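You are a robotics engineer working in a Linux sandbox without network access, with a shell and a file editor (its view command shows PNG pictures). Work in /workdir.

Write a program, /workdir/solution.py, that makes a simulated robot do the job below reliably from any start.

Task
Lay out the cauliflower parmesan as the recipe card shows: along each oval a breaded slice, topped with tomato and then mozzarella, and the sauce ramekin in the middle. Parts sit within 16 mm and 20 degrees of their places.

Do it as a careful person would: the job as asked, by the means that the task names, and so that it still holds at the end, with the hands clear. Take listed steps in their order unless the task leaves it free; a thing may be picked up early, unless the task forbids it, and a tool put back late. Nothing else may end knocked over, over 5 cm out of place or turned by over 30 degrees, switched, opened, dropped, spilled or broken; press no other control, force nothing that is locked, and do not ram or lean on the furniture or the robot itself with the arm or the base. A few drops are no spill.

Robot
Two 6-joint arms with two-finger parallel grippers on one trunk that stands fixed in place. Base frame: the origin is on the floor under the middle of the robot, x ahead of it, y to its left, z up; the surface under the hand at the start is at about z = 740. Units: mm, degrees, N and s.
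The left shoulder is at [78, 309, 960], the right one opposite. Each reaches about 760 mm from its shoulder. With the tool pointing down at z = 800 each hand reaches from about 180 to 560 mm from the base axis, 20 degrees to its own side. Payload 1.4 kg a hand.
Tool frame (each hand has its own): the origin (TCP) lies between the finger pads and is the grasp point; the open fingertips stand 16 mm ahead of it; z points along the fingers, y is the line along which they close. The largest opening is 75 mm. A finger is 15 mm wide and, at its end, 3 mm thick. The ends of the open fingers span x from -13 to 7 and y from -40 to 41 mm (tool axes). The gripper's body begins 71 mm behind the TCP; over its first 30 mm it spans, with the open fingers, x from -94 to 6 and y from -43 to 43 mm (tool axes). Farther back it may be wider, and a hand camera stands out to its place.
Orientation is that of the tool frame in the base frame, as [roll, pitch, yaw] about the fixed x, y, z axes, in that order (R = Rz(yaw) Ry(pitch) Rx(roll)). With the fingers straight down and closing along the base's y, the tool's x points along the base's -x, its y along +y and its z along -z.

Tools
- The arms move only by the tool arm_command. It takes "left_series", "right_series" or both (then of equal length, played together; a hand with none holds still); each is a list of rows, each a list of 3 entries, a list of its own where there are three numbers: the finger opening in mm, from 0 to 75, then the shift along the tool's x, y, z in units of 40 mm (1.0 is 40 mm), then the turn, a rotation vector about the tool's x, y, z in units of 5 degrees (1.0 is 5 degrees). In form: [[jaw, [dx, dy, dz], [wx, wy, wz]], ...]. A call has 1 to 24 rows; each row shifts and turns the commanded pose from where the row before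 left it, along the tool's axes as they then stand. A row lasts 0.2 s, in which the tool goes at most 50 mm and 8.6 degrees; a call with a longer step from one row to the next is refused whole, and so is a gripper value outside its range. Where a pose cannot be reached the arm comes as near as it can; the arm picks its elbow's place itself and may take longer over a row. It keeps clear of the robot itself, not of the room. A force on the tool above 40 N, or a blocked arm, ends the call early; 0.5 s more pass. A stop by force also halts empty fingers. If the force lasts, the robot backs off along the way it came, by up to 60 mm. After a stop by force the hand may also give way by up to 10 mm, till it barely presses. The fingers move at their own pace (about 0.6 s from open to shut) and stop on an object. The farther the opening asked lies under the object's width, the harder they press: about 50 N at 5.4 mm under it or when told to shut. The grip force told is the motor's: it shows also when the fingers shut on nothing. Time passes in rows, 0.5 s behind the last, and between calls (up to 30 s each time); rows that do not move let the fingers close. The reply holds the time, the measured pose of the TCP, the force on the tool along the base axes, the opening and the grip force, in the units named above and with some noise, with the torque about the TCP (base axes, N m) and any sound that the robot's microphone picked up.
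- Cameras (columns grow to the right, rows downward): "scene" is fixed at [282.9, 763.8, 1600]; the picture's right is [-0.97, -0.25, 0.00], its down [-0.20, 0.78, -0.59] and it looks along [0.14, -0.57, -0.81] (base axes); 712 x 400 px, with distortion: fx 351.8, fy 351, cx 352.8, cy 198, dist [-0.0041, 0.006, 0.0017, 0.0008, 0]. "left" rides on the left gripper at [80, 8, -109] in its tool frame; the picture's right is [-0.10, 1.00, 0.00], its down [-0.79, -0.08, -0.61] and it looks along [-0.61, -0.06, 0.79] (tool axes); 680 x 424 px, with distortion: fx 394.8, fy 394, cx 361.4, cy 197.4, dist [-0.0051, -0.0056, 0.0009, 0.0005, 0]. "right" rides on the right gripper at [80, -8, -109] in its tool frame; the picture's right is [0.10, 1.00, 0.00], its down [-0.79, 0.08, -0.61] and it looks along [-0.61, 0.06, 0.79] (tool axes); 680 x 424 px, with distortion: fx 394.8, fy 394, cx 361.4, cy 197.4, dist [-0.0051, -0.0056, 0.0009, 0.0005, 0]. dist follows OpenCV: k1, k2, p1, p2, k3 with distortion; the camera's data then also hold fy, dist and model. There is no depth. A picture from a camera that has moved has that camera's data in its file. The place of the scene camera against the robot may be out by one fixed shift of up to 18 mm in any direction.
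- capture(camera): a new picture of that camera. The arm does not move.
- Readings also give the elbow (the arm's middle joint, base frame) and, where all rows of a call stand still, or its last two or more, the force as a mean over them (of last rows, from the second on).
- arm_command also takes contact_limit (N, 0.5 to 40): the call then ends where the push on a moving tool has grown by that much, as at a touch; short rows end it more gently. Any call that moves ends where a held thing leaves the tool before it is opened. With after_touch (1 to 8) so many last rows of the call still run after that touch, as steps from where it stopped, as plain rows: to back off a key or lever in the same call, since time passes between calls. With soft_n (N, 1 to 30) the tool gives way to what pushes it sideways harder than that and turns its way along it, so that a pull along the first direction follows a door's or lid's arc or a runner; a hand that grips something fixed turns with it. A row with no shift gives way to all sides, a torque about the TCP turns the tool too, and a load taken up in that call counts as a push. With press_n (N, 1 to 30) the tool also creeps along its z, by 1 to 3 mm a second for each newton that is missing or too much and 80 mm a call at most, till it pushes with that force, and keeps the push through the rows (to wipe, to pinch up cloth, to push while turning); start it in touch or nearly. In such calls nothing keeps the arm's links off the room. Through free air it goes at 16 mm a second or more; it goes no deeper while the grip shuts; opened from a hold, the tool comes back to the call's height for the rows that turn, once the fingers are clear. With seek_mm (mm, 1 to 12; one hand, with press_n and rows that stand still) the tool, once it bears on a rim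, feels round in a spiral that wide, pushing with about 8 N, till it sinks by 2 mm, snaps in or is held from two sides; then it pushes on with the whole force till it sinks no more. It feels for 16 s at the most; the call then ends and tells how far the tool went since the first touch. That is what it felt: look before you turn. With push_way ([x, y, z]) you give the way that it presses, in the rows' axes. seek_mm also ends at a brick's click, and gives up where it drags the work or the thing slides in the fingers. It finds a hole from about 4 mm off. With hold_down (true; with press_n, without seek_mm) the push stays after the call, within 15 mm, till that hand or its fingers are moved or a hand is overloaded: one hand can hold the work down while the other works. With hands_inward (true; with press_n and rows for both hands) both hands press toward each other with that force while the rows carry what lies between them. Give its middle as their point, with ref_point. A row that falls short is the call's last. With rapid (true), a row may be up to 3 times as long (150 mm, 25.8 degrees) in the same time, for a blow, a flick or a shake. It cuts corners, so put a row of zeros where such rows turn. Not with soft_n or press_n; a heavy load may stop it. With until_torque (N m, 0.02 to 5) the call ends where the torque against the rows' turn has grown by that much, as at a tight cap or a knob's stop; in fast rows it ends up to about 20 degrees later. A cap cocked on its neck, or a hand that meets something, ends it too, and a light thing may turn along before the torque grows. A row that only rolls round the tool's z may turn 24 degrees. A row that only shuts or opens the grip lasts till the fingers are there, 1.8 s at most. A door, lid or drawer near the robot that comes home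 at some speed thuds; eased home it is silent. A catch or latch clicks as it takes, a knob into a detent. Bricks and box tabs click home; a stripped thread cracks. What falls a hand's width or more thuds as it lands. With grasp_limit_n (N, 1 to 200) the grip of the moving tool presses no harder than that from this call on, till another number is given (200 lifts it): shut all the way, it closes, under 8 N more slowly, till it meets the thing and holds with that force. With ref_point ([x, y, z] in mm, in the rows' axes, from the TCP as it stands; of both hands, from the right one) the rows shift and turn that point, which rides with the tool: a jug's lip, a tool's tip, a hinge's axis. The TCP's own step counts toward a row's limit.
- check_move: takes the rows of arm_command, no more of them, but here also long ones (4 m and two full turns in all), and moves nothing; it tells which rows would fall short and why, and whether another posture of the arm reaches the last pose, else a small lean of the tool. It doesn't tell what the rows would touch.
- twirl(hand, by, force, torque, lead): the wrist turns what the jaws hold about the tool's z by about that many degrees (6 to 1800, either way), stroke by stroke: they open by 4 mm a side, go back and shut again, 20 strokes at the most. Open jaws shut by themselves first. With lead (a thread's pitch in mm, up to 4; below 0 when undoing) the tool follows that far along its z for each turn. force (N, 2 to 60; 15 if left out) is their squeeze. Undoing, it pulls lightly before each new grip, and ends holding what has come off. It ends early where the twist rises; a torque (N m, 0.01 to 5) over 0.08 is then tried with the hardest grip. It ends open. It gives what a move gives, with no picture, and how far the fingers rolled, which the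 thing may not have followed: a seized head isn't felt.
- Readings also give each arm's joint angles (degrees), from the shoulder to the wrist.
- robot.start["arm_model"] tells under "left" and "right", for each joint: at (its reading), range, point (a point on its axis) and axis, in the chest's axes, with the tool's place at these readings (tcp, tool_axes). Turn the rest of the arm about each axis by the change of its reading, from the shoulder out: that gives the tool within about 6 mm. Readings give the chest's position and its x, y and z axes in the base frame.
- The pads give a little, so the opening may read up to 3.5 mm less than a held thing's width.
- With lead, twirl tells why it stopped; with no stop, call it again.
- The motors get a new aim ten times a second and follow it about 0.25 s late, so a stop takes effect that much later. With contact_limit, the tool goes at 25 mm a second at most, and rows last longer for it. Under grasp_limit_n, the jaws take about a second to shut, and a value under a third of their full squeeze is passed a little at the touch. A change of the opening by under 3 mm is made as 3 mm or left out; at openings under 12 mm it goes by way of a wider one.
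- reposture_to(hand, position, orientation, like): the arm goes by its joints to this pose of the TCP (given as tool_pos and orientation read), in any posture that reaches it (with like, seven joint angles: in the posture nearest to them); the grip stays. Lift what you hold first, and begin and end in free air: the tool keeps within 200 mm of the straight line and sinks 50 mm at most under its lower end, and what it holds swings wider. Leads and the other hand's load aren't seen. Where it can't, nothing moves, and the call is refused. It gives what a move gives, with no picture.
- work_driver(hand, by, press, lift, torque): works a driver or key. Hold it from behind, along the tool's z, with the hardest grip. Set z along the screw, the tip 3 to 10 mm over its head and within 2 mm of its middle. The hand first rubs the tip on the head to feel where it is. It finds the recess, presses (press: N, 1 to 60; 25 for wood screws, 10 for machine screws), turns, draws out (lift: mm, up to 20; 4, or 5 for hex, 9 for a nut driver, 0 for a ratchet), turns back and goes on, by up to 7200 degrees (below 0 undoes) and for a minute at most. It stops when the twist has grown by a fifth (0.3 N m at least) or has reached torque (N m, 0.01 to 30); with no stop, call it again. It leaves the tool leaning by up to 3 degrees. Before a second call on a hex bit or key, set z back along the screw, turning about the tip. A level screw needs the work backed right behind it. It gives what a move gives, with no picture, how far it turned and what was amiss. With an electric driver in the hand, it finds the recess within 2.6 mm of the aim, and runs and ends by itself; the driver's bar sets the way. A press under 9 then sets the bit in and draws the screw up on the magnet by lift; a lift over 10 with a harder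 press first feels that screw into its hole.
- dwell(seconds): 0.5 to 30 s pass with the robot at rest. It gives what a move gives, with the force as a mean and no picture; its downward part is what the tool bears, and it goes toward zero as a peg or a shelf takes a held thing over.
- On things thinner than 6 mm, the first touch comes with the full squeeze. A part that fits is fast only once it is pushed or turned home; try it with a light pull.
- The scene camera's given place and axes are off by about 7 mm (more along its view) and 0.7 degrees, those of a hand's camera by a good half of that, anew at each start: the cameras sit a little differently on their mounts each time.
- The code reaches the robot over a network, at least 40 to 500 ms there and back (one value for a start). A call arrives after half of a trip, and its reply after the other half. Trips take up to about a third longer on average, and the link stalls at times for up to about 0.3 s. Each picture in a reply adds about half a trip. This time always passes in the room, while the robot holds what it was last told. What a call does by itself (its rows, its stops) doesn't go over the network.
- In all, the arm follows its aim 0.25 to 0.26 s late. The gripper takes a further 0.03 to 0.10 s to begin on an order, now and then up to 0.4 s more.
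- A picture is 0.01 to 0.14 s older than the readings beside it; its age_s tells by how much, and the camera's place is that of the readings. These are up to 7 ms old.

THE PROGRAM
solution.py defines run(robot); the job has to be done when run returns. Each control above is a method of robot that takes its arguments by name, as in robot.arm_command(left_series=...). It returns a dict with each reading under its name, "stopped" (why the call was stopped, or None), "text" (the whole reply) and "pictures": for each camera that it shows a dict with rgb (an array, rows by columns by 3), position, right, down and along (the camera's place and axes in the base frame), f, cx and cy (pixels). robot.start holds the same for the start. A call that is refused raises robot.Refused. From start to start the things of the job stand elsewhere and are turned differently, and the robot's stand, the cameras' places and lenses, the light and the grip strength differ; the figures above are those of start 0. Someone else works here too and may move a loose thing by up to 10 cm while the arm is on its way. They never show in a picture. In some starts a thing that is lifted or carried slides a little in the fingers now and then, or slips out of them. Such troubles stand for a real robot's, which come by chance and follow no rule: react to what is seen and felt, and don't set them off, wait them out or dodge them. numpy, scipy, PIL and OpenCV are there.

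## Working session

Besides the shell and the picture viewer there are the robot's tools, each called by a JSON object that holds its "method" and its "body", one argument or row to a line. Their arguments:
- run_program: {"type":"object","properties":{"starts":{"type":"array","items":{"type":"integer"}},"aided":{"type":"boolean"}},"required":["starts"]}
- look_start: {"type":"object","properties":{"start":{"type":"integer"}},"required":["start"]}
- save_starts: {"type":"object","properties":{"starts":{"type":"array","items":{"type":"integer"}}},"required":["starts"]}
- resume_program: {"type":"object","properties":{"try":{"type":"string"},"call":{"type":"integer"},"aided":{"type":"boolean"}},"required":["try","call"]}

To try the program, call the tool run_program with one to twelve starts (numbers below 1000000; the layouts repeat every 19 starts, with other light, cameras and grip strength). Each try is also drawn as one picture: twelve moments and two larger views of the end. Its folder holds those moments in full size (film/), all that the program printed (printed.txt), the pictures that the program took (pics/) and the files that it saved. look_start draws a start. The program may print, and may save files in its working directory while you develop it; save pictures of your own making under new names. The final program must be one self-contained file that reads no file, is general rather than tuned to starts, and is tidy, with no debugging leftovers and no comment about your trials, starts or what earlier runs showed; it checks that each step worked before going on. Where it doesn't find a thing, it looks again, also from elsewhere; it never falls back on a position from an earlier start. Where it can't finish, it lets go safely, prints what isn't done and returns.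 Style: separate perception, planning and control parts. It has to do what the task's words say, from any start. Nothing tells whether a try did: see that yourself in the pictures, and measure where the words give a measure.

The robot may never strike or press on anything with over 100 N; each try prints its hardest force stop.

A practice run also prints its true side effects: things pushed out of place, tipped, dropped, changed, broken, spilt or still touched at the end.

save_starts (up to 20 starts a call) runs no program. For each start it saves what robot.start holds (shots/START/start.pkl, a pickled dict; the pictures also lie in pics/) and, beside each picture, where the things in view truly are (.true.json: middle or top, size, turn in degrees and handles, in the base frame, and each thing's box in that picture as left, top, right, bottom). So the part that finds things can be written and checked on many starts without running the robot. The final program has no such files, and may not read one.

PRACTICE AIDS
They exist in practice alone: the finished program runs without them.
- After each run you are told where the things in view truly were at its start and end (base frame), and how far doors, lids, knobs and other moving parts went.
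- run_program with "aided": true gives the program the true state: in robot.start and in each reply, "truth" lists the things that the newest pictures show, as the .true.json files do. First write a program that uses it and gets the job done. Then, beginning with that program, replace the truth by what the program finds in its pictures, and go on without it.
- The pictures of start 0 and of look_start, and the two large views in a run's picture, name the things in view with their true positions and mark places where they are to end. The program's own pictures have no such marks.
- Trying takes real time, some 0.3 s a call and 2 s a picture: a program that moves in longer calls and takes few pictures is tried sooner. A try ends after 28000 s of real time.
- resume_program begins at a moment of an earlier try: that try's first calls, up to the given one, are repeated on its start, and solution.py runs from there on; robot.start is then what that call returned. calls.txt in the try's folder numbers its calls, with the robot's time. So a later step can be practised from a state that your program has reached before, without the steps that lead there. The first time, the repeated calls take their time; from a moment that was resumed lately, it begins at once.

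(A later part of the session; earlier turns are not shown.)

```bash
cd /workdir && cat src/p5_parts.py src/p6_plan.py
```

```text
# ======================================================================================
# Perception: parts and trays
# ======================================================================================

def outline_normals(outline):
    along = np.roll(outline, -1, 0) - np.roll(outline, 1, 0)
    return turned(along, -90) / np.linalg.norm(along, axis=1, keepdims=True)


def edge_score(views, kind, xy, yaw, z, gap, every=1):
    """How well things at `xy` explain the pictures: 1 for a clear edge all round, 0 for none."""
    return np.max([cue_score(views, kind, cue, xy, yaw, z, gap, every) for cue in kind.cues], 0)


def cue_score(views, kind, cue, xy, yaw, z, gap, every):
    """The score fades where less than 60 % of the outline is in sight."""
    normals = turned(outline_normals(kind.outline)[::every], yaw)
    points = xy[..., None, :] + turned(kind.outline[::every], yaw)
    total, count, seen = 0.0, 0.0, False
    for view in views:
        near_side = (((view.position[:2] - points) * normals).sum(-1) > 0) & cue.shows_side
        level = np.where(near_side, z + 1.0, z + kind.height - 0.5)
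        inside, outside = (sample(view.channel(cue.channel), view.project(at_height(points + way * normals, level)))
                           for way in (-gap, gap))
        step = np.tanh((inside - outside) / cue.contrast)
        weight = np.isfinite(step) * plainness(at_height(points, z) - view.position)
        total = total + (np.nan_to_num(step) * weight).sum(-1)
        count = count + weight.sum(-1)
        seen = seen | (weight > 0)
    return total / np.maximum(count, 1e-6) * np.minimum(seen.mean(-1) / 0.6, 1)


def best_pose(views, kind, xy, yaws, z, half, step, *gaps):
    places = xy + grid(half, half, step)
    scores = np.mean([[edge_score(views, kind, places, yaw, z, gap) for yaw in yaws] for gap in gaps], 0)
    turn_index, place_index = np.unravel_index(scores.argmax(), scores.shape)
    return Thing(kind, places[place_index], wrap(yaws[turn_index]), z, float(scores.max()))


def refine(view, kind, xy, z):
    """The best pose within a few millimetres; for a slice, both ways round are tried."""
    if kind.round:
        found = best_pose([view], kind, xy, [0.0], z, 5, 1.0, 1.5)
        return replace(best_pose([view], kind, found.xy, [0.0], z, 1.5, 0.3, 0.7), score=found.score)
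    rough = best_pose([view], kind, xy, np.arange(0, 360, 12.0), z, 12, 4.0, 5.0)
    ways = []
    for way in (0, 180):
        found = best_pose([view], kind, rough.xy, rough.yaw + way + np.arange(-12, 13, 4), z, 8, 2.0, 3.0)
        ways.append(best_pose([view], kind, found.xy, found.yaw + np.arange(-3, 4), z, 2.1, 0.7, 1.5, 4.5))
    return max(ways, key=lambda thing: thing.score)


def top_colour(view, xy, z, radius=11.0):
    """Redness and yellowness (logarithms of ratios) of the ground round `xy` at height `z`."""
    pixels = view.project(at_height(xy[..., None, :] + circle(radius, 6), z))
    values = np.stack([sample(view.channel(mix), pixels) for mix in ((1, -1, 0), (0, 1, -1))])
    count = np.isfinite(values).sum(-1)
    return np.where(count > 0, np.nansum(values, -1) / np.maximum(count, 1), np.nan)


def has_colour(kind, red, yellow):
    if kind is MOZZARELLA:
        return (np.abs(red - 0.05) < 0.2) & (np.abs(yellow - 0.15) < 0.25)
    if kind in (SLICE, RAW_SLICE):
        return (yellow > 0.3) & (np.abs(red - 0.2) < 0.35)
    return red > 0.4


def find_in(view, kind, places, z, leniency=0.0):
    """All things of a kind that one view shows at height `z` near any of `places`, the clearest first."""
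    threshold, top = 0.62 - leniency, z + min(kind.height, 28)
    places = places[view.shows(at_height(places, top)) > 0.1]
    places = places[has_colour(kind, *top_colour(view, places, top))]
    if not len(places):
        return []
    yaws = [0.0] if kind.round else np.arange(0, 180, 30.0)
    scores = np.max([edge_score([view], kind, places, yaw, z, 3.0 if kind.round else 6.0, 2) for yaw in yaws], 0)
    candidates = []
    while scores.max() > 0.35 and len(candidates) < 12:
        best = places[scores.argmax()]
        candidates.append(refine(view, kind, best, z))
        scores[np.linalg.norm(places - best, axis=1) < (30 if candidates[-1].score > 0.8 else 14)] = -1
    found = []
    for thing in sorted(candidates, key=lambda thing: -thing.score):
        if thing.score > threshold and all(thing.distance(other) > 35 for other in found):
            found.append(replace(thing, redness=top_colour(view, thing.xy, top)[0]))
    return found


def shows_tomato_held(view):
    """Whether the middle of where the load should be is red."""
    middle = view.load.mean(0)
    pixels = view.lens.project(middle + 0.4 * (view.load - middle), *view.model.mount())
    return np.nanmedian(sample(view.logs[..., 0] - view.logs[..., 1], pixels)) > 0.5


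def find_tracks(views, kind, places, z, spread=9.0):
    """Group what the views find; a track lists the views of one thing, each with what it found."""
    finds = [(view, thing) for view in views for thing in find_in(view, kind, places, z)]
    tracks = []
    while finds:
        groups = [[find for find in finds if find[1].distance(thing) < spread] for _, thing in finds]
        tracks.append(max(groups, key=lambda group: sum(thing.score for _, thing in group)))
        finds = [find for find in finds if find[1].distance(tracks[-1][0][1]) > 25]
    return tracks


def sight_of(view, thing):
    """How plainly a view shows a thing; 0 if much of its outline is out of sight."""
    shown = view.shows(at_height(thing.outline, thing.top))
    return shown.mean() if (shown > 0).mean() > 0.7 else 0.0


def find(views, kind, places, z, witnesses=1):
    """The things on which enough views agree, the best attested first."""
    things = []
    for track in find_tracks(views, kind, places, z):
        found = [thing for _, thing in track]
        weights = np.array([(sight_of(view, thing) + 0.05) * thing.score ** 2 for view, thing in track])
        xy = weights @ [thing.xy for thing in found] / weights.sum()
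        ways = heading(np.array([thing.yaw for thing in found]))
        axis = bearing(weights @ heading(2 * bearing(ways))) / 2
        yaw = wrap(axis + 180 * (weights @ ways @ heading(axis) < 0))
        thing = Thing(kind, xy, yaw, z, redness=float(np.nanmedian([thing.redness for thing in found])))
        could_see = sum(sight_of(view, thing) > 0.3 for view in views)
        thing.score = sum(thing.score for thing in found) / max(could_see, len(found))
        if len(found) >= witnesses and thing.score > 0.25:
            things.append(thing)
    return sorted(things, key=lambda thing: -thing.score)


def tray_outline():
    half_x, half_y = np.array(TRAY_SIZE) / 2
    xs, ys = np.linspace(20 - half_x, half_x - 20, 14), np.linspace(20 - half_y, half_y - 20, 10)
    return np.array([(half_x, y) for y in ys] + [(x, half_y) for x in xs[::-1]]
                    + [(-half_x, y) for y in ys[::-1]] + [(x, -half_y) for x in xs])


TRAY = Kind("tray", 2, tray_outline(), RIM_Z - TABLE_Z, (Cue((-1, 0, 1), 0.25, False),), round=False)


def find_tray(views, around, half):
    """The pale tray on the wooden table whose middle is within `half` of `around`."""
    found = best_pose(views, TRAY, around, np.arange(-90, 90, 5.0), TABLE_Z, half, 10.0, 10.0)
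    for half, step, spin in ((12, 4.0, 1.5), (4.5, 1.5, 0.5)):
        found = best_pose(views, TRAY, found.xy, found.yaw + spin * np.arange(-3, 4), TABLE_Z, half, step, step + 1.5)
    return Pan(TRAY_SIZE, found.xy, found.yaw) if found.score > 0.45 else None


# ======================================================================================
# Planning
# ======================================================================================

TRAVEL_Z = 820.0        # of the TCP: the fingertips pass over a finished stack
LEANS = np.arange(-20.0, 51.0, 5.0)
PAD = np.array([-0.5, 0.0, 10.5])       # the middle of where the fingers press, in the tool frame
ALLOWED_SHIFT, ALLOWED_TURN = 16.0, 20.0
RELAY_COST = 4.0

# A finger's corners as (x, thickness, z) in the tool frame.
FINGER_CORNERS = np.array([(6.5, 3, 16), (-5.5, 3, 16), (-13, 4.5, 6), (6.5, 6, -5), (-23, 6, -5), (6.5, 10, -20),
                           (-38, 10, -20), (6.5, 17, -35), (-60, 17, -35), (6.5, 25, -50), (-94, 10, -45)])


def opening_for(kind):
    return min(kind.width + 19.0, 75.0)


def hand_shape(opening):
    """Points on the fingers, the gripper's body and the camera, in the tool frame."""
    fingers = [on_finger(FINGER_CORNERS, opening, sign) for sign in (1, -1)]
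    body = list(itertools.product((-94, 6), (-43, 43), (-71, -100)))
    camera = list(itertools.product((66, 96), (-22, 0, 22), (-124, -96)))
    return np.vstack(fingers + [body, camera])


def travel_height(kind=None):
    return TRAVEL_Z + (kind.tip_height if kind else 0.0)


def gently(steps):
    """Shares of a way, from 0 to 1, that begin and end slowly and grow by 1 / `steps` at the most."""
    return (1 - np.cos(np.linspace(0, np.pi, int(1.5 * steps) + 3))) / 2


def sweep(start, goal, side, step):
    """Poses from one to another; the wrist goes straight, or in a bow that keeps the hand off the robot."""
    ends = np.array([start, goal])
    wrists = ends[:, :3] - frame(ends)[1] @ WRIST_TO_TCP
    rolls = wrap(ends[:, 3] - bearing(wrists - arm_base(side)))
    shares = gently(max(np.linalg.norm(wrists[1] - wrists[0]) / step, abs(rolls[1] - rolls[0]) / 6,
                        abs(goal[4] - start[4]) / 4))
    lean = start[4] + shares * (goal[4] - start[4])
    for bow in np.arange(0.0, 161.0, 20.0):
        wrist = wrists[0] + np.outer(shares, wrists[1] - wrists[0]) + np.outer(np.sin(np.pi * shares), [bow, 0, 0])
        yaw = rolls[0] + shares * (rolls[1] - rolls[0]) + bearing(wrist - arm_base(side))
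        poses = hand_pose(wrist + hand_axes(yaw, lean) @ WRIST_TO_TCP, yaw, lean)
        room = body_room(carried(hand_shape(75.0), poses)).min(-1)
        if room.min() > min(room[0], room[-1], 40) - 6:
            break
    return poses


def parking_pose(side):
    return np.array([170.0, 560.0, 950.0, 68.0, 0.0] if side > 0 else [260.0, -470.0, 950.0, -40.0, 0.0])


def viewpoint(world, arm, xy, z, worth, heights, tried=(), like=None):
    """The pose from which the arm's camera best shows the points, each weighed by its worth.

    It differs from the poses `tried` and resembles the pose `like`. A hand that holds
    something keeps its lean.
    """
    count, side = 6000, arm.model.side
    draw = np.random.default_rng(len(tried))
    points = at_height(xy, z)
    aim = points[draw.choice(len(points), count, p=worth / worth.sum())]
    yaw = bearing(aim - arm_base(side)) + draw.uniform(-110, 110, count)
    lean = np.full(count, arm.pose[4]) if arm.held else draw.uniform(-5, 35, count)
    axes, mount = hand_axes(yaw, lean), arm.model.mount()
    pixel = draw.uniform((-0.5, -0.35, 1), (0.5, 0.05, 1), (count, 3))
    ray, to_camera = apply(axes, pixel @ mount[1].T), axes @ mount[0]
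    height = draw.uniform(*heights, count) + to_camera[:, 2] - z
    poses = hand_pose(aim + ray * (height / ray[:, 2])[:, None] - to_camera, yaw, lean)

    poses = poses[joint_room(inverse(*frame(poses), side)) > 8]
    hand = carried(hand_shape(75.0), poses)
    apart = np.min([np.linalg.norm(hand[..., :2] - part[:2], axis=-1)
                    for part in (arm_base(-side), parking_pose(-side))], (0, 2))
    poses = poses[(world.leeway(hand).min(1) > 0) & (body_room(hand).min(1) > 20) & (apart > 200)]
    if not len(poses):
        return None
    pixels = arm.lens.project(from_hand(points, poses), *mount)
    in_sight = sample(arm.lens.hidden(mount, arm.opening, arm.load), pixels) < 0.5
    in_sight &= (np.abs(pixels / arm.lens.shape[::-1] - 0.5) < 0.47).all(-1)
    merit = (in_sight * plainness(points - carried(mount[0][None], poses))) @ worth / worth.sum()
    if merit.max() == 0:
        return None
    merit /= merit.max()

    def unlikeness(pose):
        offset = poses - pose
        offset[:, 3] = wrap(offset[:, 3])
        return np.linalg.norm(offset / [300, 300, 300, 70, 35], axis=1)

    if len(tried):
        merit *= 0.4 + np.minimum(np.min([unlikeness(pose) for pose in tried], 0), 1)
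    if like is not None:
        merit -= 0.12 * unlikeness(like)
    return poses[merit.argmax()]


@dataclass
class Transfer:
    """One hand takes a part at the pose `pick` and sets it on `place` at the pose `put`."""
    hand: str
    part: Thing
    place: Thing
    pick: np.ndarray
    put: np.ndarray
    cost: float


def shortfall(value, wanted, unit):
    return (np.maximum(wanted - value, 0) / unit) ** 2


class Grips:
    """How well a hand can hold a part at each of several places.

    `costs` and `poses` are indexed by place, by the way round that a slice lies in
    the hand, and by lean. A part stays level as long as the last two don't change.
    """

    def __init__(self, world, hand, part, places):
        kind, side = part.kind, SIDES[hand]
        self.hand, self.places = hand, places
        foot = np.array([at_height(place.xy, place.z) for place in places])[:, None, None, None]
        turns = np.arange(0.0, 360.0, 10.0)[None] if kind.round else np.array([[0.0], [180.0]])
        yaw = np.array([place.yaw for place in places])[:, None, None, None] + turns[..., None]
        yaw, lean = np.broadcast_arrays(yaw, LEANS)
        axes = hand_axes(yaw, lean)
        to_tips = np.minimum(axes @ FINGER_CORNERS[0], axes @ FINGER_CORNERS[1]) * [0, 0, 1] + axes @ PAD * [1, 1, 0]
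        poses = hand_pose(foot + [0, 0, kind.tip_height] - to_tips, yaw, lean)

        over = at_least(poses, travel_height(kind))
        low, high = inverse(poses[..., :3], axes, side), inverse(over[..., :3], axes, side)
        high[..., ELBOW] = low[..., ELBOW]
        room = np.minimum(joint_room(low), joint_room(high))
        fits = room > 3
        shape = hand_shape(opening_for(kind))
        hand_points = carried(shape, poses[fits])
        level = np.broadcast_to(foot[..., 2], fits.shape)[fits][:, None]
        clearance = world.clearance(hand_points, level, part).min(-1)
        leeway = world.leeway(hand_points).min(-1)
        off_body = np.minimum(body_room(hand_points), body_room(carried(shape, over[fits]))).min(-1)
        roll = wrap(yaw - bearing(foot - arm_base(side)))[fits]
        costs = np.full(fits.shape, np.inf)
        costs[fits] = (shortfall(room[fits], 14, 7) + shortfall(clearance, 9, 3) + shortfall(off_body, 10, 5)
                       + np.maximum(-leeway, 0) / 10 + ((lean[fits] - 5) / 28) ** 2 + (roll / 180) ** 2)
        costs[fits] += np.where((clearance < -2) | (off_body < -6), np.inf, 0)
        best = costs.argmin(2)[:, :, None]
        self.costs = np.take_along_axis(costs, best, 2)[:, :, 0]
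        self.poses = np.take_along_axis(poses, best[..., None], 2)[:, :, 0]

    def costs_from(self, index):
        """The cost of a transfer between one place and each of the others."""
        return (self.costs[index] + self.costs).min((1, 2))

    def transfer(self, goal):
        """From the first place, where the part lies, to another."""
        costs = self.costs[0] + self.costs[goal]
        best = np.unravel_index(costs.argmin(), costs.shape)
        return Transfer(self.hand, self.places[0], self.places[goal],
                        self.poses[0][best], self.poses[goal][best], costs[best])


def direct_transfer(world, part, place, hands=SIDES):
    return min((Grips(world, hand, part, [part, place]).transfer(1) for hand in hands), key=lambda way: way.cost)


def spare_places(world, part, keep_off):
    """Free places on the pans where a part can be set down for a while."""
    xy = np.vstack([pan.area(14.0 if part.kind.round else 22.0) for pan in world.pans])
    places = []
    for yaw in [0.0] if part.kind.round else np.arange(0.0, 360.0, 15.0):
        outlines = xy[:, None] + turned(part.kind.outline[::2], yaw)
        free = world.clearance(at_height(outlines, FLOOR_Z), FLOOR_Z, part).min(1) > 9
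        free &= (world.ground(outlines) == FLOOR_Z).all(1)
        for place in keep_off:
            free &= place.gap(outlines).min(1) > 14
        places += [Thing(part.kind, point, yaw) for point in xy[free]]
    return places


def route(world, part, place):
    """The first transfer on the best way to a place: straight there, or by a spare place."""
    direct = direct_transfer(world, part, place)
    if direct.cost < RELAY_COST:
        return direct
    spares = spare_places(world, part, [])
    grips = [Grips(world, hand, part, [part, place] + spares) for hand in SIDES]
    onward = np.min([own.costs_from(1) for own in grips], 0)
    costs = np.array([own.costs_from(0) + onward for own in grips])[:, 2:] + RELAY_COST
    if costs.min(initial=np.inf) >= direct.cost:
        return direct
    hand, index = np.unravel_index(costs.argmin(), costs.shape)
    return replace(grips[hand].transfer(index + 2), cost=costs.min())


def put_aside(world, thing, place):
    """A transfer that takes a thing out of the way of a place."""
    spares = spare_places(world, thing, [place, thing])
    grips = [Grips(world, hand, thing, [thing] + spares) for hand in SIDES]
    costs = np.array([own.costs_from(0) + [thing.distance(other) / 100 for other in own.places] for own in grips])
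    costs[:, 0] = np.inf
    hand, index = np.unravel_index(costs.argmin(), costs.shape)
    return replace(grips[hand].transfer(index), cost=costs.min())


def places_for(world, kind):
    """Where the card shows the parts of a kind; all slices point the same way."""
    sheet = world.sheet
    if kind is RAMEKIN:
        return [Thing(kind, sheet.xy)]
    z = FLOOR_Z + sum(layer.height for layer in LAYERS[:LAYERS.index(kind)])
    return [Thing(kind, xy, sheet.yaw, z) for xy in sheet.place(OVAL_CENTRES)]


def misplacement(part, place):
    """How far a part is off a place, as a share of what the task allows."""
    spin = 0.0 if part.kind.round else abs(wrap(part.yaw - place.yaw, 180))
    return max(part.distance(place) / ALLOWED_SHIFT, spin / ALLOWED_TURN, abs(part.z - place.z) / 5)


def sits(world, part, place):
    """Whether it may stay. A part that is easily corrected is held to a closer measure."""
    return misplacement(part, place) < (0.85 if world.above(part) or part.tries > 2 else 0.5)


def open_work(world, kind):
    """The parts of a kind that are not on a place, and the places that have no part."""
    parts, places = world.of_kind(kind), places_for(world, kind)
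    return ([part for part in parts if not any(sits(world, part, place) for place in places)],
            [place for place in places if not any(sits(world, part, place) for part in parts)])


def transfer_toward(world, part, place):
    """The next transfer that brings a part nearer to its place, or frees the one or the other."""
    in_the_way = world.above(part) + [thing for thing in world.things if thing is not part
                                      and thing.top > place.z + 5 and thing.gap(place.outline).min() < 0]
    if in_the_way:
        thing = max(in_the_way, key=lambda thing: thing.top)
        while world.above(thing):
            thing = world.above(thing)[0]
        return put_aside(world, thing, place)
    other_way_round = replace(place, yaw=place.yaw + 180)
    if part.distance(place) < 30 and abs(wrap(part.yaw - other_way_round.yaw)) < 45 and part.tries:
        place, other_way_round = other_way_round, place
    transfer = route(world, part, place)
    if transfer.cost > 4 * RELAY_COST and not part.kind.round:
        transfer = min(transfer, route(world, part, other_way_round), key=lambda way: way.cost)
    return transfer


def next_transfer(world):
    """What to do next, in the card's order; None when all is in place."""
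    for kind in RECIPE:
        parts, places = open_work(world, kind)
        if not places:
            continue
        if not parts:
            raise Surprise(f"a {kind.name} is missing")
        costs = np.array([np.min([Grips(world, hand, part, [part] + places).costs_from(0)[1:] for hand in SIDES], 0)
                          for part in parts])
        distances = np.array([[part.distance(place) for place in places] for part in parts])
        costs = np.minimum(costs, 2 * RELAY_COST) + (distances / 400) ** 2 - 20 * (distances < 40)
        costs -= 10 * (world.sheet.depth(np.array([part.xy for part in parts])) > 0)[:, None]
        for row, column in sorted(zip(*linear_sum_assignment(costs)), key=lambda pair: costs[pair]):
            transfer = transfer_toward(world, parts[row], places[column])
            if np.isfinite(transfer.cost):
                return transfer
        raise Failure(f"no hand can bring a {kind.name} to its place")
    return None
```

```bash
cd /workdir && cat src/p7_control.py; cat src/dev.py; cat build.py
```

```text
# ======================================================================================
# Control
# ======================================================================================

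class Arm:
    """Moves one hand to true poses.

    Friction holds a joint until its command leads it by a degree or two, so each command
    is led by that much in the way the joint is to turn. The leads are refined on the go.
    The elbow is the jerkiest joint; it rests while the hand is near the things.
    """

    # One row for turning backward, one for forward. The last two tables count for each unit of lever.
    LEADS = np.array([[-0.42, -0.6, -1.15, -1.3, -1.0, -0.72], [0.42, 0.5, 1.15, 1.1, 1.0, 0.95]])
    LEADS_BY_REACH = np.array([[0, -1.4, 0, 0, 0, 0], [0, 0.65, 0, 0, 0, 0]])
    LEADS_BY_LOAD = np.array([[0, -0.42, -0.1, 0, 0, 0], [0, -0.1, -0.2, 0, 0, 0]])

    def __init__(self, robot, hand):
        self.robot, self.hand, self.partner = robot, hand, None
        self.model, self.lens = ArmModel(hand, robot.start), Lens(robot.start["pictures"][hand])
        self.learnt, self.jaw = np.zeros((2, 6)), 75.0
        self.held, self.load = None, None
        self.halt(robot.start)

    def _read(self, reply):
        self.angles = reply[self.hand + "_joint angles"]
        base, shoulder, _, elbow, pitch, swing, roll = self.angles
        side = self.model.side
        self.joints = np.array([-side * base, shoulder, elbow, pitch, side * (swing - 90), side * roll])
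        self.opening, self.squeeze = reply[self.hand + "_grip_width"], reply[self.hand + "_finger_force"]

    def halt(self, reply):
        """After a stop of either arm, the command is about where the arm stands."""
        self._read(reply)
        self.command, self.rows_played = self.joints, np.inf

    def _tell_command(self):
        """Rows only tell steps, whose sum drifts; this tells the command itself."""
        point, axes = forward(self.command, self.model.side)
        self.rows_played = 0
        try:
            self._read(self.robot.reposture_to(
                hand=self.hand, position=point.tolist(), like=list(self.angles),
                orientation=Rotation.from_matrix(axes).as_euler("xyz", degrees=True).tolist()))
        except self.robot.Refused as refusal:
            print(f"The {self.hand} arm goes on from where it stands: {refusal}")

    def _leads(self, joints):
        heft = self.held.kind.heft if self.held else 0.0
        return self.LEADS + self.learnt + levers(joints)[0] * (self.LEADS_BY_REACH + heft * self.LEADS_BY_LOAD)

    def _led(self, command, goal, step):
        """The command that brings the joints to a goal by this step; a joint with no step keeps its command."""
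        backward, onward = self._leads(goal)
        return np.where(step == 0, command, goal + np.where(step > 0, onward, backward))

    @property
    def drive(self):
        backward, onward = self._leads(self.joints)
        return np.clip(2 * (self.command - self.joints - backward) / (onward - backward) - 1, -1, 1)

    @property
    def pose(self):
        return nearest_pose(*self.model.tool(self.joints, self.drive))

    def holds(self, doubt=False):
        """Whether the part is in the hand. The force on a soft one is too small to be sure of, so it is looked at."""
        if self.held is None:
            return False
        kind = self.held.kind
        if doubt or self.squeeze < 0.8:
            if kind.squash:
                return shows_tomato_held(self.view())
            self._read(self.robot.dwell(seconds=1.5))
        return self.opening > 0.6 * kind.width and self.squeeze > 0.6

    def _rows(self, start, goal):
        """The rows that take the command from one set of joint angles to another."""
        (point, axes), (next_point, next_axes) = (forward(joints, self.model.side) for joints in (start, goal))
        shift, spin = axes.T @ (next_point - point), to_vector(axes.T @ next_axes)
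        if np.linalg.norm(shift) > 48 or np.linalg.norm(spin) > 8.3:
            return self._rows(start, (start + goal) / 2) + self._rows((start + goal) / 2, goal)
        return [[self.jaw, (shift / 40).tolist(), (spin / 5).tolist()]]

    def _play(self, rows, command, rest=2, **options):
        """Play rows that end at `command`, and some that rest; False if they were cut short and may be tried again."""
        rows, done = rows + [[self.jaw, [0, 0, 0], [0, 0, 0]]] * rest, True
        self.command, self.rows_played = command, self.rows_played + len(rows)
        while rows and done:
            reply = self.robot.arm_command(**{self.hand + "_series": rows[:24]}, **options)
            self._read(reply)
            rows, stopped = rows[24:], reply["stopped"]
            done = not stopped and not any("out of reach" in key for key in reply)
        if not done:
            self.halt(reply)
            if stopped:
                self.partner.halt(reply)
            else:
                self._tell_command()
        if stopped and "left the tool" not in stopped:
            raise Surprise(f"the {self.hand} arm was stopped: {stopped}", self.pose[:2])
        if self.held and not self.holds(doubt=bool(stopped)):
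            slipped, self.held, self.load = self.held, None, None
            raise Surprise(f"a {slipped.kind.name} slipped out", self.pose[:2])
        return done

    def _follow(self, goals, learn):
        """Pass through these joint angles and come to rest at the last."""
        rows, joints, command, run = [], self.joints, self.command, np.zeros(6)
        elbow_rests = (goals[:, ELBOW] == joints[ELBOW]).all()
        for goal in np.clip(goals, JOINT_LOW, JOINT_HIGH):
            step = np.where(np.abs(goal - joints) > 0.08, goal - joints, 0.0)
            led = self._led(command, goal, step)
            if elbow_rests:
                led[ELBOW] = joints[ELBOW] + self._leads(goal)[:, ELBOW].mean()
            rows += self._rows(command, led)
            joints, command, run = joints + step, led, np.where(step * run < 0, 0, run) + step
        done = self._play(rows, command)
        if done and learn:
            miss = np.where(np.abs(run) > 1.5, np.clip(joints - self.joints, -0.5, 0.5), 0)
            self.learnt = np.clip(self.learnt + 0.25 * miss * [run < 0, run > 0], -0.6, 0.6)
        return done

    def shift(self, point, step):
        """Go straight to a point near by."""
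        for _ in range(3):
            way = point - self.pose[:3]
            goals = [self.model.shifted(self.joints, share * way) for share in gently(np.linalg.norm(way) / step)[1:]]
            if self._follow(np.array(goals), learn=way[2] > 0):
                return

    def nudge(self, gap):
        """Close a small gap; a joint that is already led the right way just gets the step added."""
        step = self.model.shifted(self.joints, gap) - self.joints
        step[np.abs(step) < 0.08] = 0
        command = np.where(np.sign(step) * self.drive > 0.6, self.command + step,
                           self._led(self.command, self.joints + step, step))
        command = np.clip(command, JOINT_LOW - 1.5, JOINT_HIGH + 1.5)
        self._play(self._rows(self.command, command), command)

    def rise(self):
        safe = travel_height(self.held and self.held.kind)
        if self.pose[2] < safe - 8:
            self.shift(at_least(self.pose, safe)[:3], 10.0)

    def travel(self, pose):
        """Go to a pose in free air. For a lower pose, go over it, with the elbow as it is to be down there."""
        self.rise()
        if self.rows_played > 120 and not self.held:
            self._tell_command()
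        over = at_least(pose, travel_height(self.held and self.held.kind))
        end = self.model.shifted(self.model.joints_for(*frame(pose)), over[:3] - pose[:3])
        for _ in range(3):
            poses = sweep(self.pose, over, self.model.side, 20.0 if self.held else 30.0)
            goals = self.model.joints_for(*frame(poses))
            goals += np.linspace(self.joints - goals[0], end - goals[-1], len(goals))
            if self._follow(goals[1:], learn=True):
                return
        raise Surprise(f"the {self.hand} hand cannot reach its goal", pose[:2])

    def line_up(self, point):
        """Come down to a point in free air, closely on the plumb line."""
        if self.pose[2] > point[2] + 8:
            self.shift(point, 10.0)
        for _ in range(3):
            gap = point - self.pose[:3]
            if np.linalg.norm(gap[:2]) < 2.5:
                break
            self.nudge(np.r_[gap[:2], max(gap[2] - 3, 0)])

    def set_down(self, point):
        """Come down the last bit, where the hand may touch; returns the gap that is left."""
        self.shift(point, 4.0)
        for _ in range(2):
            gap = point - self.pose[:3]
            if gap[2] < -8 or (gap[2] > -1.5 and np.linalg.norm(gap[:2]) < 3.5):
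                break
            self.nudge(np.clip(gap, -4, [4, 4, 0]))
        return point - self.pose[:3]

    def open(self, opening):
        self.held, self.load = None, None
        for _ in range(3):
            if opening != self.jaw or self.opening < opening - 5:
                self.jaw = opening
                self._play([], self.command)

    def grip(self, part):
        """A firm part is gripped by force. A soft one is gripped by width: the force limit acts too late for it."""
        kind = part.kind
        if kind.squash:
            for self.jaw in (kind.width - kind.squash + np.array([9.0, 5.0, 0.0])).tolist():
                self._play([], self.command, grasp_limit_n=200)
            # A stop may have left the fingers' aim where they stand; this is too near to both aims to move them.
            self.jaw = (self.jaw + min(self.opening, self.jaw + 2)) / 2
            self._play([], self.command)
        else:
            self.jaw = 0.0
            self._play([], self.command, rest=3, grasp_limit_n=kind.grip_force)
        self.held = part
        middle = at_height(part.xy, part.z + kind.height / 2)
        self.load = from_hand(middle + 1.15 * (part.body - middle), self.pose)
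        if not self.holds():
            self.held, self.load = None, None
            raise Surprise(f"the fingers did not close on a {kind.name}", part.xy)

    def view(self):
        picture = self.robot.capture(camera=self.hand)["pictures"][self.hand]
        return View(picture, self.model, self.drive, self.opening, self.load)

    def park(self):
        pose = parking_pose(self.model.side)
        if np.linalg.norm(self.pose[:3] - pose[:3]) > 40:
            self.travel(pose)


# ---------------------------------------------------------------- development logging
import pickle, time, traceback
np.set_printoptions(precision=1, suppress=True, linewidth=200)
LOG = []
_T0 = time.process_time()


class _Robot:
    def __init__(self, robot):
        self._robot, self.start, self.Refused, self.n, self.t = robot, robot.start, robot.Refused, 0, 0

    def __getattr__(self, name):
        def call(**kw):
            reply = getattr(self._robot, name)(**kw)
            self.n += 1
            self.t = reply.get("time_s", self.t)
            rec = {k: v for k, v in reply.items() if k != "pictures"}
            LOG.append(("call", self.n, name, {k: v for k, v in kw.items() if "series" not in k}, rec))
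            if reply.get("stopped") or any("reach" in k for k in reply):
                print("   #%d STOP" % self.n, (reply.get("stopped") or "")[:90], [reply[k][:80] for k in reply if "reach" in k])
            if name == "capture":
                self.picture = reply["pictures"][kw["camera"]]
                self.truth = reply.get("truth")
            return reply
        return call


def _wrap(cls, name, after):
    old = getattr(cls, name)
    def new(self, *a, **k):
        r = old(self, *a, **k)
        after(self, r, *a, **k)
        return r
    setattr(cls, name, new)


def _view(arm, v):
    pic = dict(arm.robot.picture)
    pic["rgb"] = cv2.imencode(".jpg", np.asarray(pic["rgb"]), [cv2.IMWRITE_JPEG_QUALITY, 96, cv2.IMWRITE_JPEG_SAMPLING_FACTOR, cv2.IMWRITE_JPEG_SAMPLING_FACTOR_444])[1]
    LOG.append(("view", arm.robot.n, dict(t=arm.robot.t, hand=arm.hand, pic=pic, drive=v.drive, opening=v.opening, load=v.load, errors=arm.model.errors.copy(), truth=arm.robot.truth, pose=arm.pose, world=_world(_COOK[0].world))))


def _world(w):
    return dict(sheet=w.sheet and (w.sheet.xy.copy(), w.sheet.yaw), trays=[(t.xy.copy(), t.yaw) for t in w.trays], things=[(t.kind.name, t.xy.copy(), t.yaw, t.z) for t in w.things])


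def _show(w):
    print("   sheet", w.sheet.xy, round(w.sheet.yaw, 1), "trays", [(t.xy, round(t.yaw)) for t in w.trays])
    print("   " + " ".join("%s(%.0f,%.0f,%.0f%s)%.2f" % (t.kind.name[0], *t.xy, t.z, "" if t.kind.round else ",%.0f,r%.2f" % (t.yaw, t.redness), t.score) for t in w.things))


_COOK = []
_wrap(Arm, "view", _view)
def _mv(arm, kind, goal):
    LOG.append(("move", arm.robot.n, dict(hand=arm.hand, kind=kind, goal=goal, pose=arm.pose, joints=arm.joints, command=arm.command, learnt=arm.learnt, held=arm.held and arm.held.kind.name)))
_wrap(Arm, "travel", lambda arm, r, pose: _mv(arm, "go", at_least(pose, travel_height(arm.held and arm.held.kind))[:3]))
_wrap(Arm, "shift", lambda arm, r, point, step: _mv(arm, "shift", point))
_wrap(Arm, "nudge", lambda arm, r, gap: _mv(arm, "nudge", gap))
_wrap(Arm, "set_down", lambda arm, r, point: print("   #%d down" % arm.robot.n, point, "gap", r, "w", arm.opening, arm.squeeze))
_wrap(Arm, "grip", lambda arm, r, part: print("   #%d grip" % arm.robot.n, arm.opening, arm.squeeze))
_wrap(Calibration, "add", lambda c, r, s: print("   sighting", s.model.hand, s.count, "%.2f" % s.share, s.stay, c.stays[-1]) if s.share < .85 or s.stay or c.count(s.model) == 1 else None)
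_wrap(Scout, "calibrate", lambda s, r: [print("   calibrated #%d" % a.robot.n, a.model.errors, "cpu %.0f" % (time.process_time() - _T0)) for a in s.arms.values()])
_wrap(Scout, "take_stock", lambda s, r, *a: _show(s.world))
_old_confirm = Scout.confirm
def _confirm(s, arm, thing, like):
    xy, yaw, n = thing.xy.copy(), thing.yaw, sum(l[0] == "view" for l in LOG)
    _old_confirm(s, arm, thing, like)
    print("   #%d confirm" % arm.robot.n, thing.xy - xy, "" if thing.kind.round else round(wrap(thing.yaw - yaw), 1), "views", sum(l[0] == "view" for l in LOG) - n)
Scout.confirm = _confirm
_wrap(Scout, "last_look", lambda s, r, arm, part: print("   #%d look" % arm.robot.n, r))
_wrap(World, "move", lambda w, r, pan, moved: None)
_old_place = Scout.confirm_place
def _place(s, arm, place, like):
    n = sum(l[0] == "view" for l in LOG)
    r = _old_place(s, arm, place, like)
    print("   #%d place" % arm.robot.n, r.xy - place.xy, round(r.yaw - place.yaw, 1), "views", sum(l[0] == "view" for l in LOG) - n)
    return r
Scout.confirm_place = _place
_old_carry = Cook.carry_out
def _carry(c, t):
    print("#%d %s %s %s -> %s cost %.1f" % (c.arms["left"].robot.n, t.hand, t.part.kind.name, t.part.xy, t.place.xy, t.cost))
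    _old_carry(c, t)
Cook.carry_out = _carry
_old_survey = Scout.survey
def _survey(s, where=None):
    print("#%d survey" % s.arms["left"].robot.n, where)
    _old_survey(s, where)
Scout.survey = _survey
_wrap(Cook, "__init__", lambda c, r, robot: _COOK.append(c))
_run = run


def run(robot):
    import io, contextlib
    robot, out = _Robot(robot), io.StringIO()
    try:
        with contextlib.redirect_stdout(out):
            _run(robot)
    except Exception:
        out.write(traceback.format_exc())
    finally:
        open("trace.txt", "w").write(out.getvalue())
        print("\n".join(l for l in out.getvalue().splitlines() if not l.startswith(("   ", "#"))))
        print("calls", robot.n, "time", robot.t, "cpu", round(time.process_time() - _T0))
        start = dict(robot.start)
        pickle.dump((start, LOG), open("log.pkl", "wb"))
import glob,sys
src=''.join(open(f).read() for f in sorted(glob.glob('/workdir/src/p*.py')))
if len(sys.argv)>1: src+=open('/workdir/src/'+sys.argv[1]+'.py').read()
open('/workdir/solution.py','w').write(src); compile(src,'s','exec'); print(len(src.splitlines()),'lines')
```

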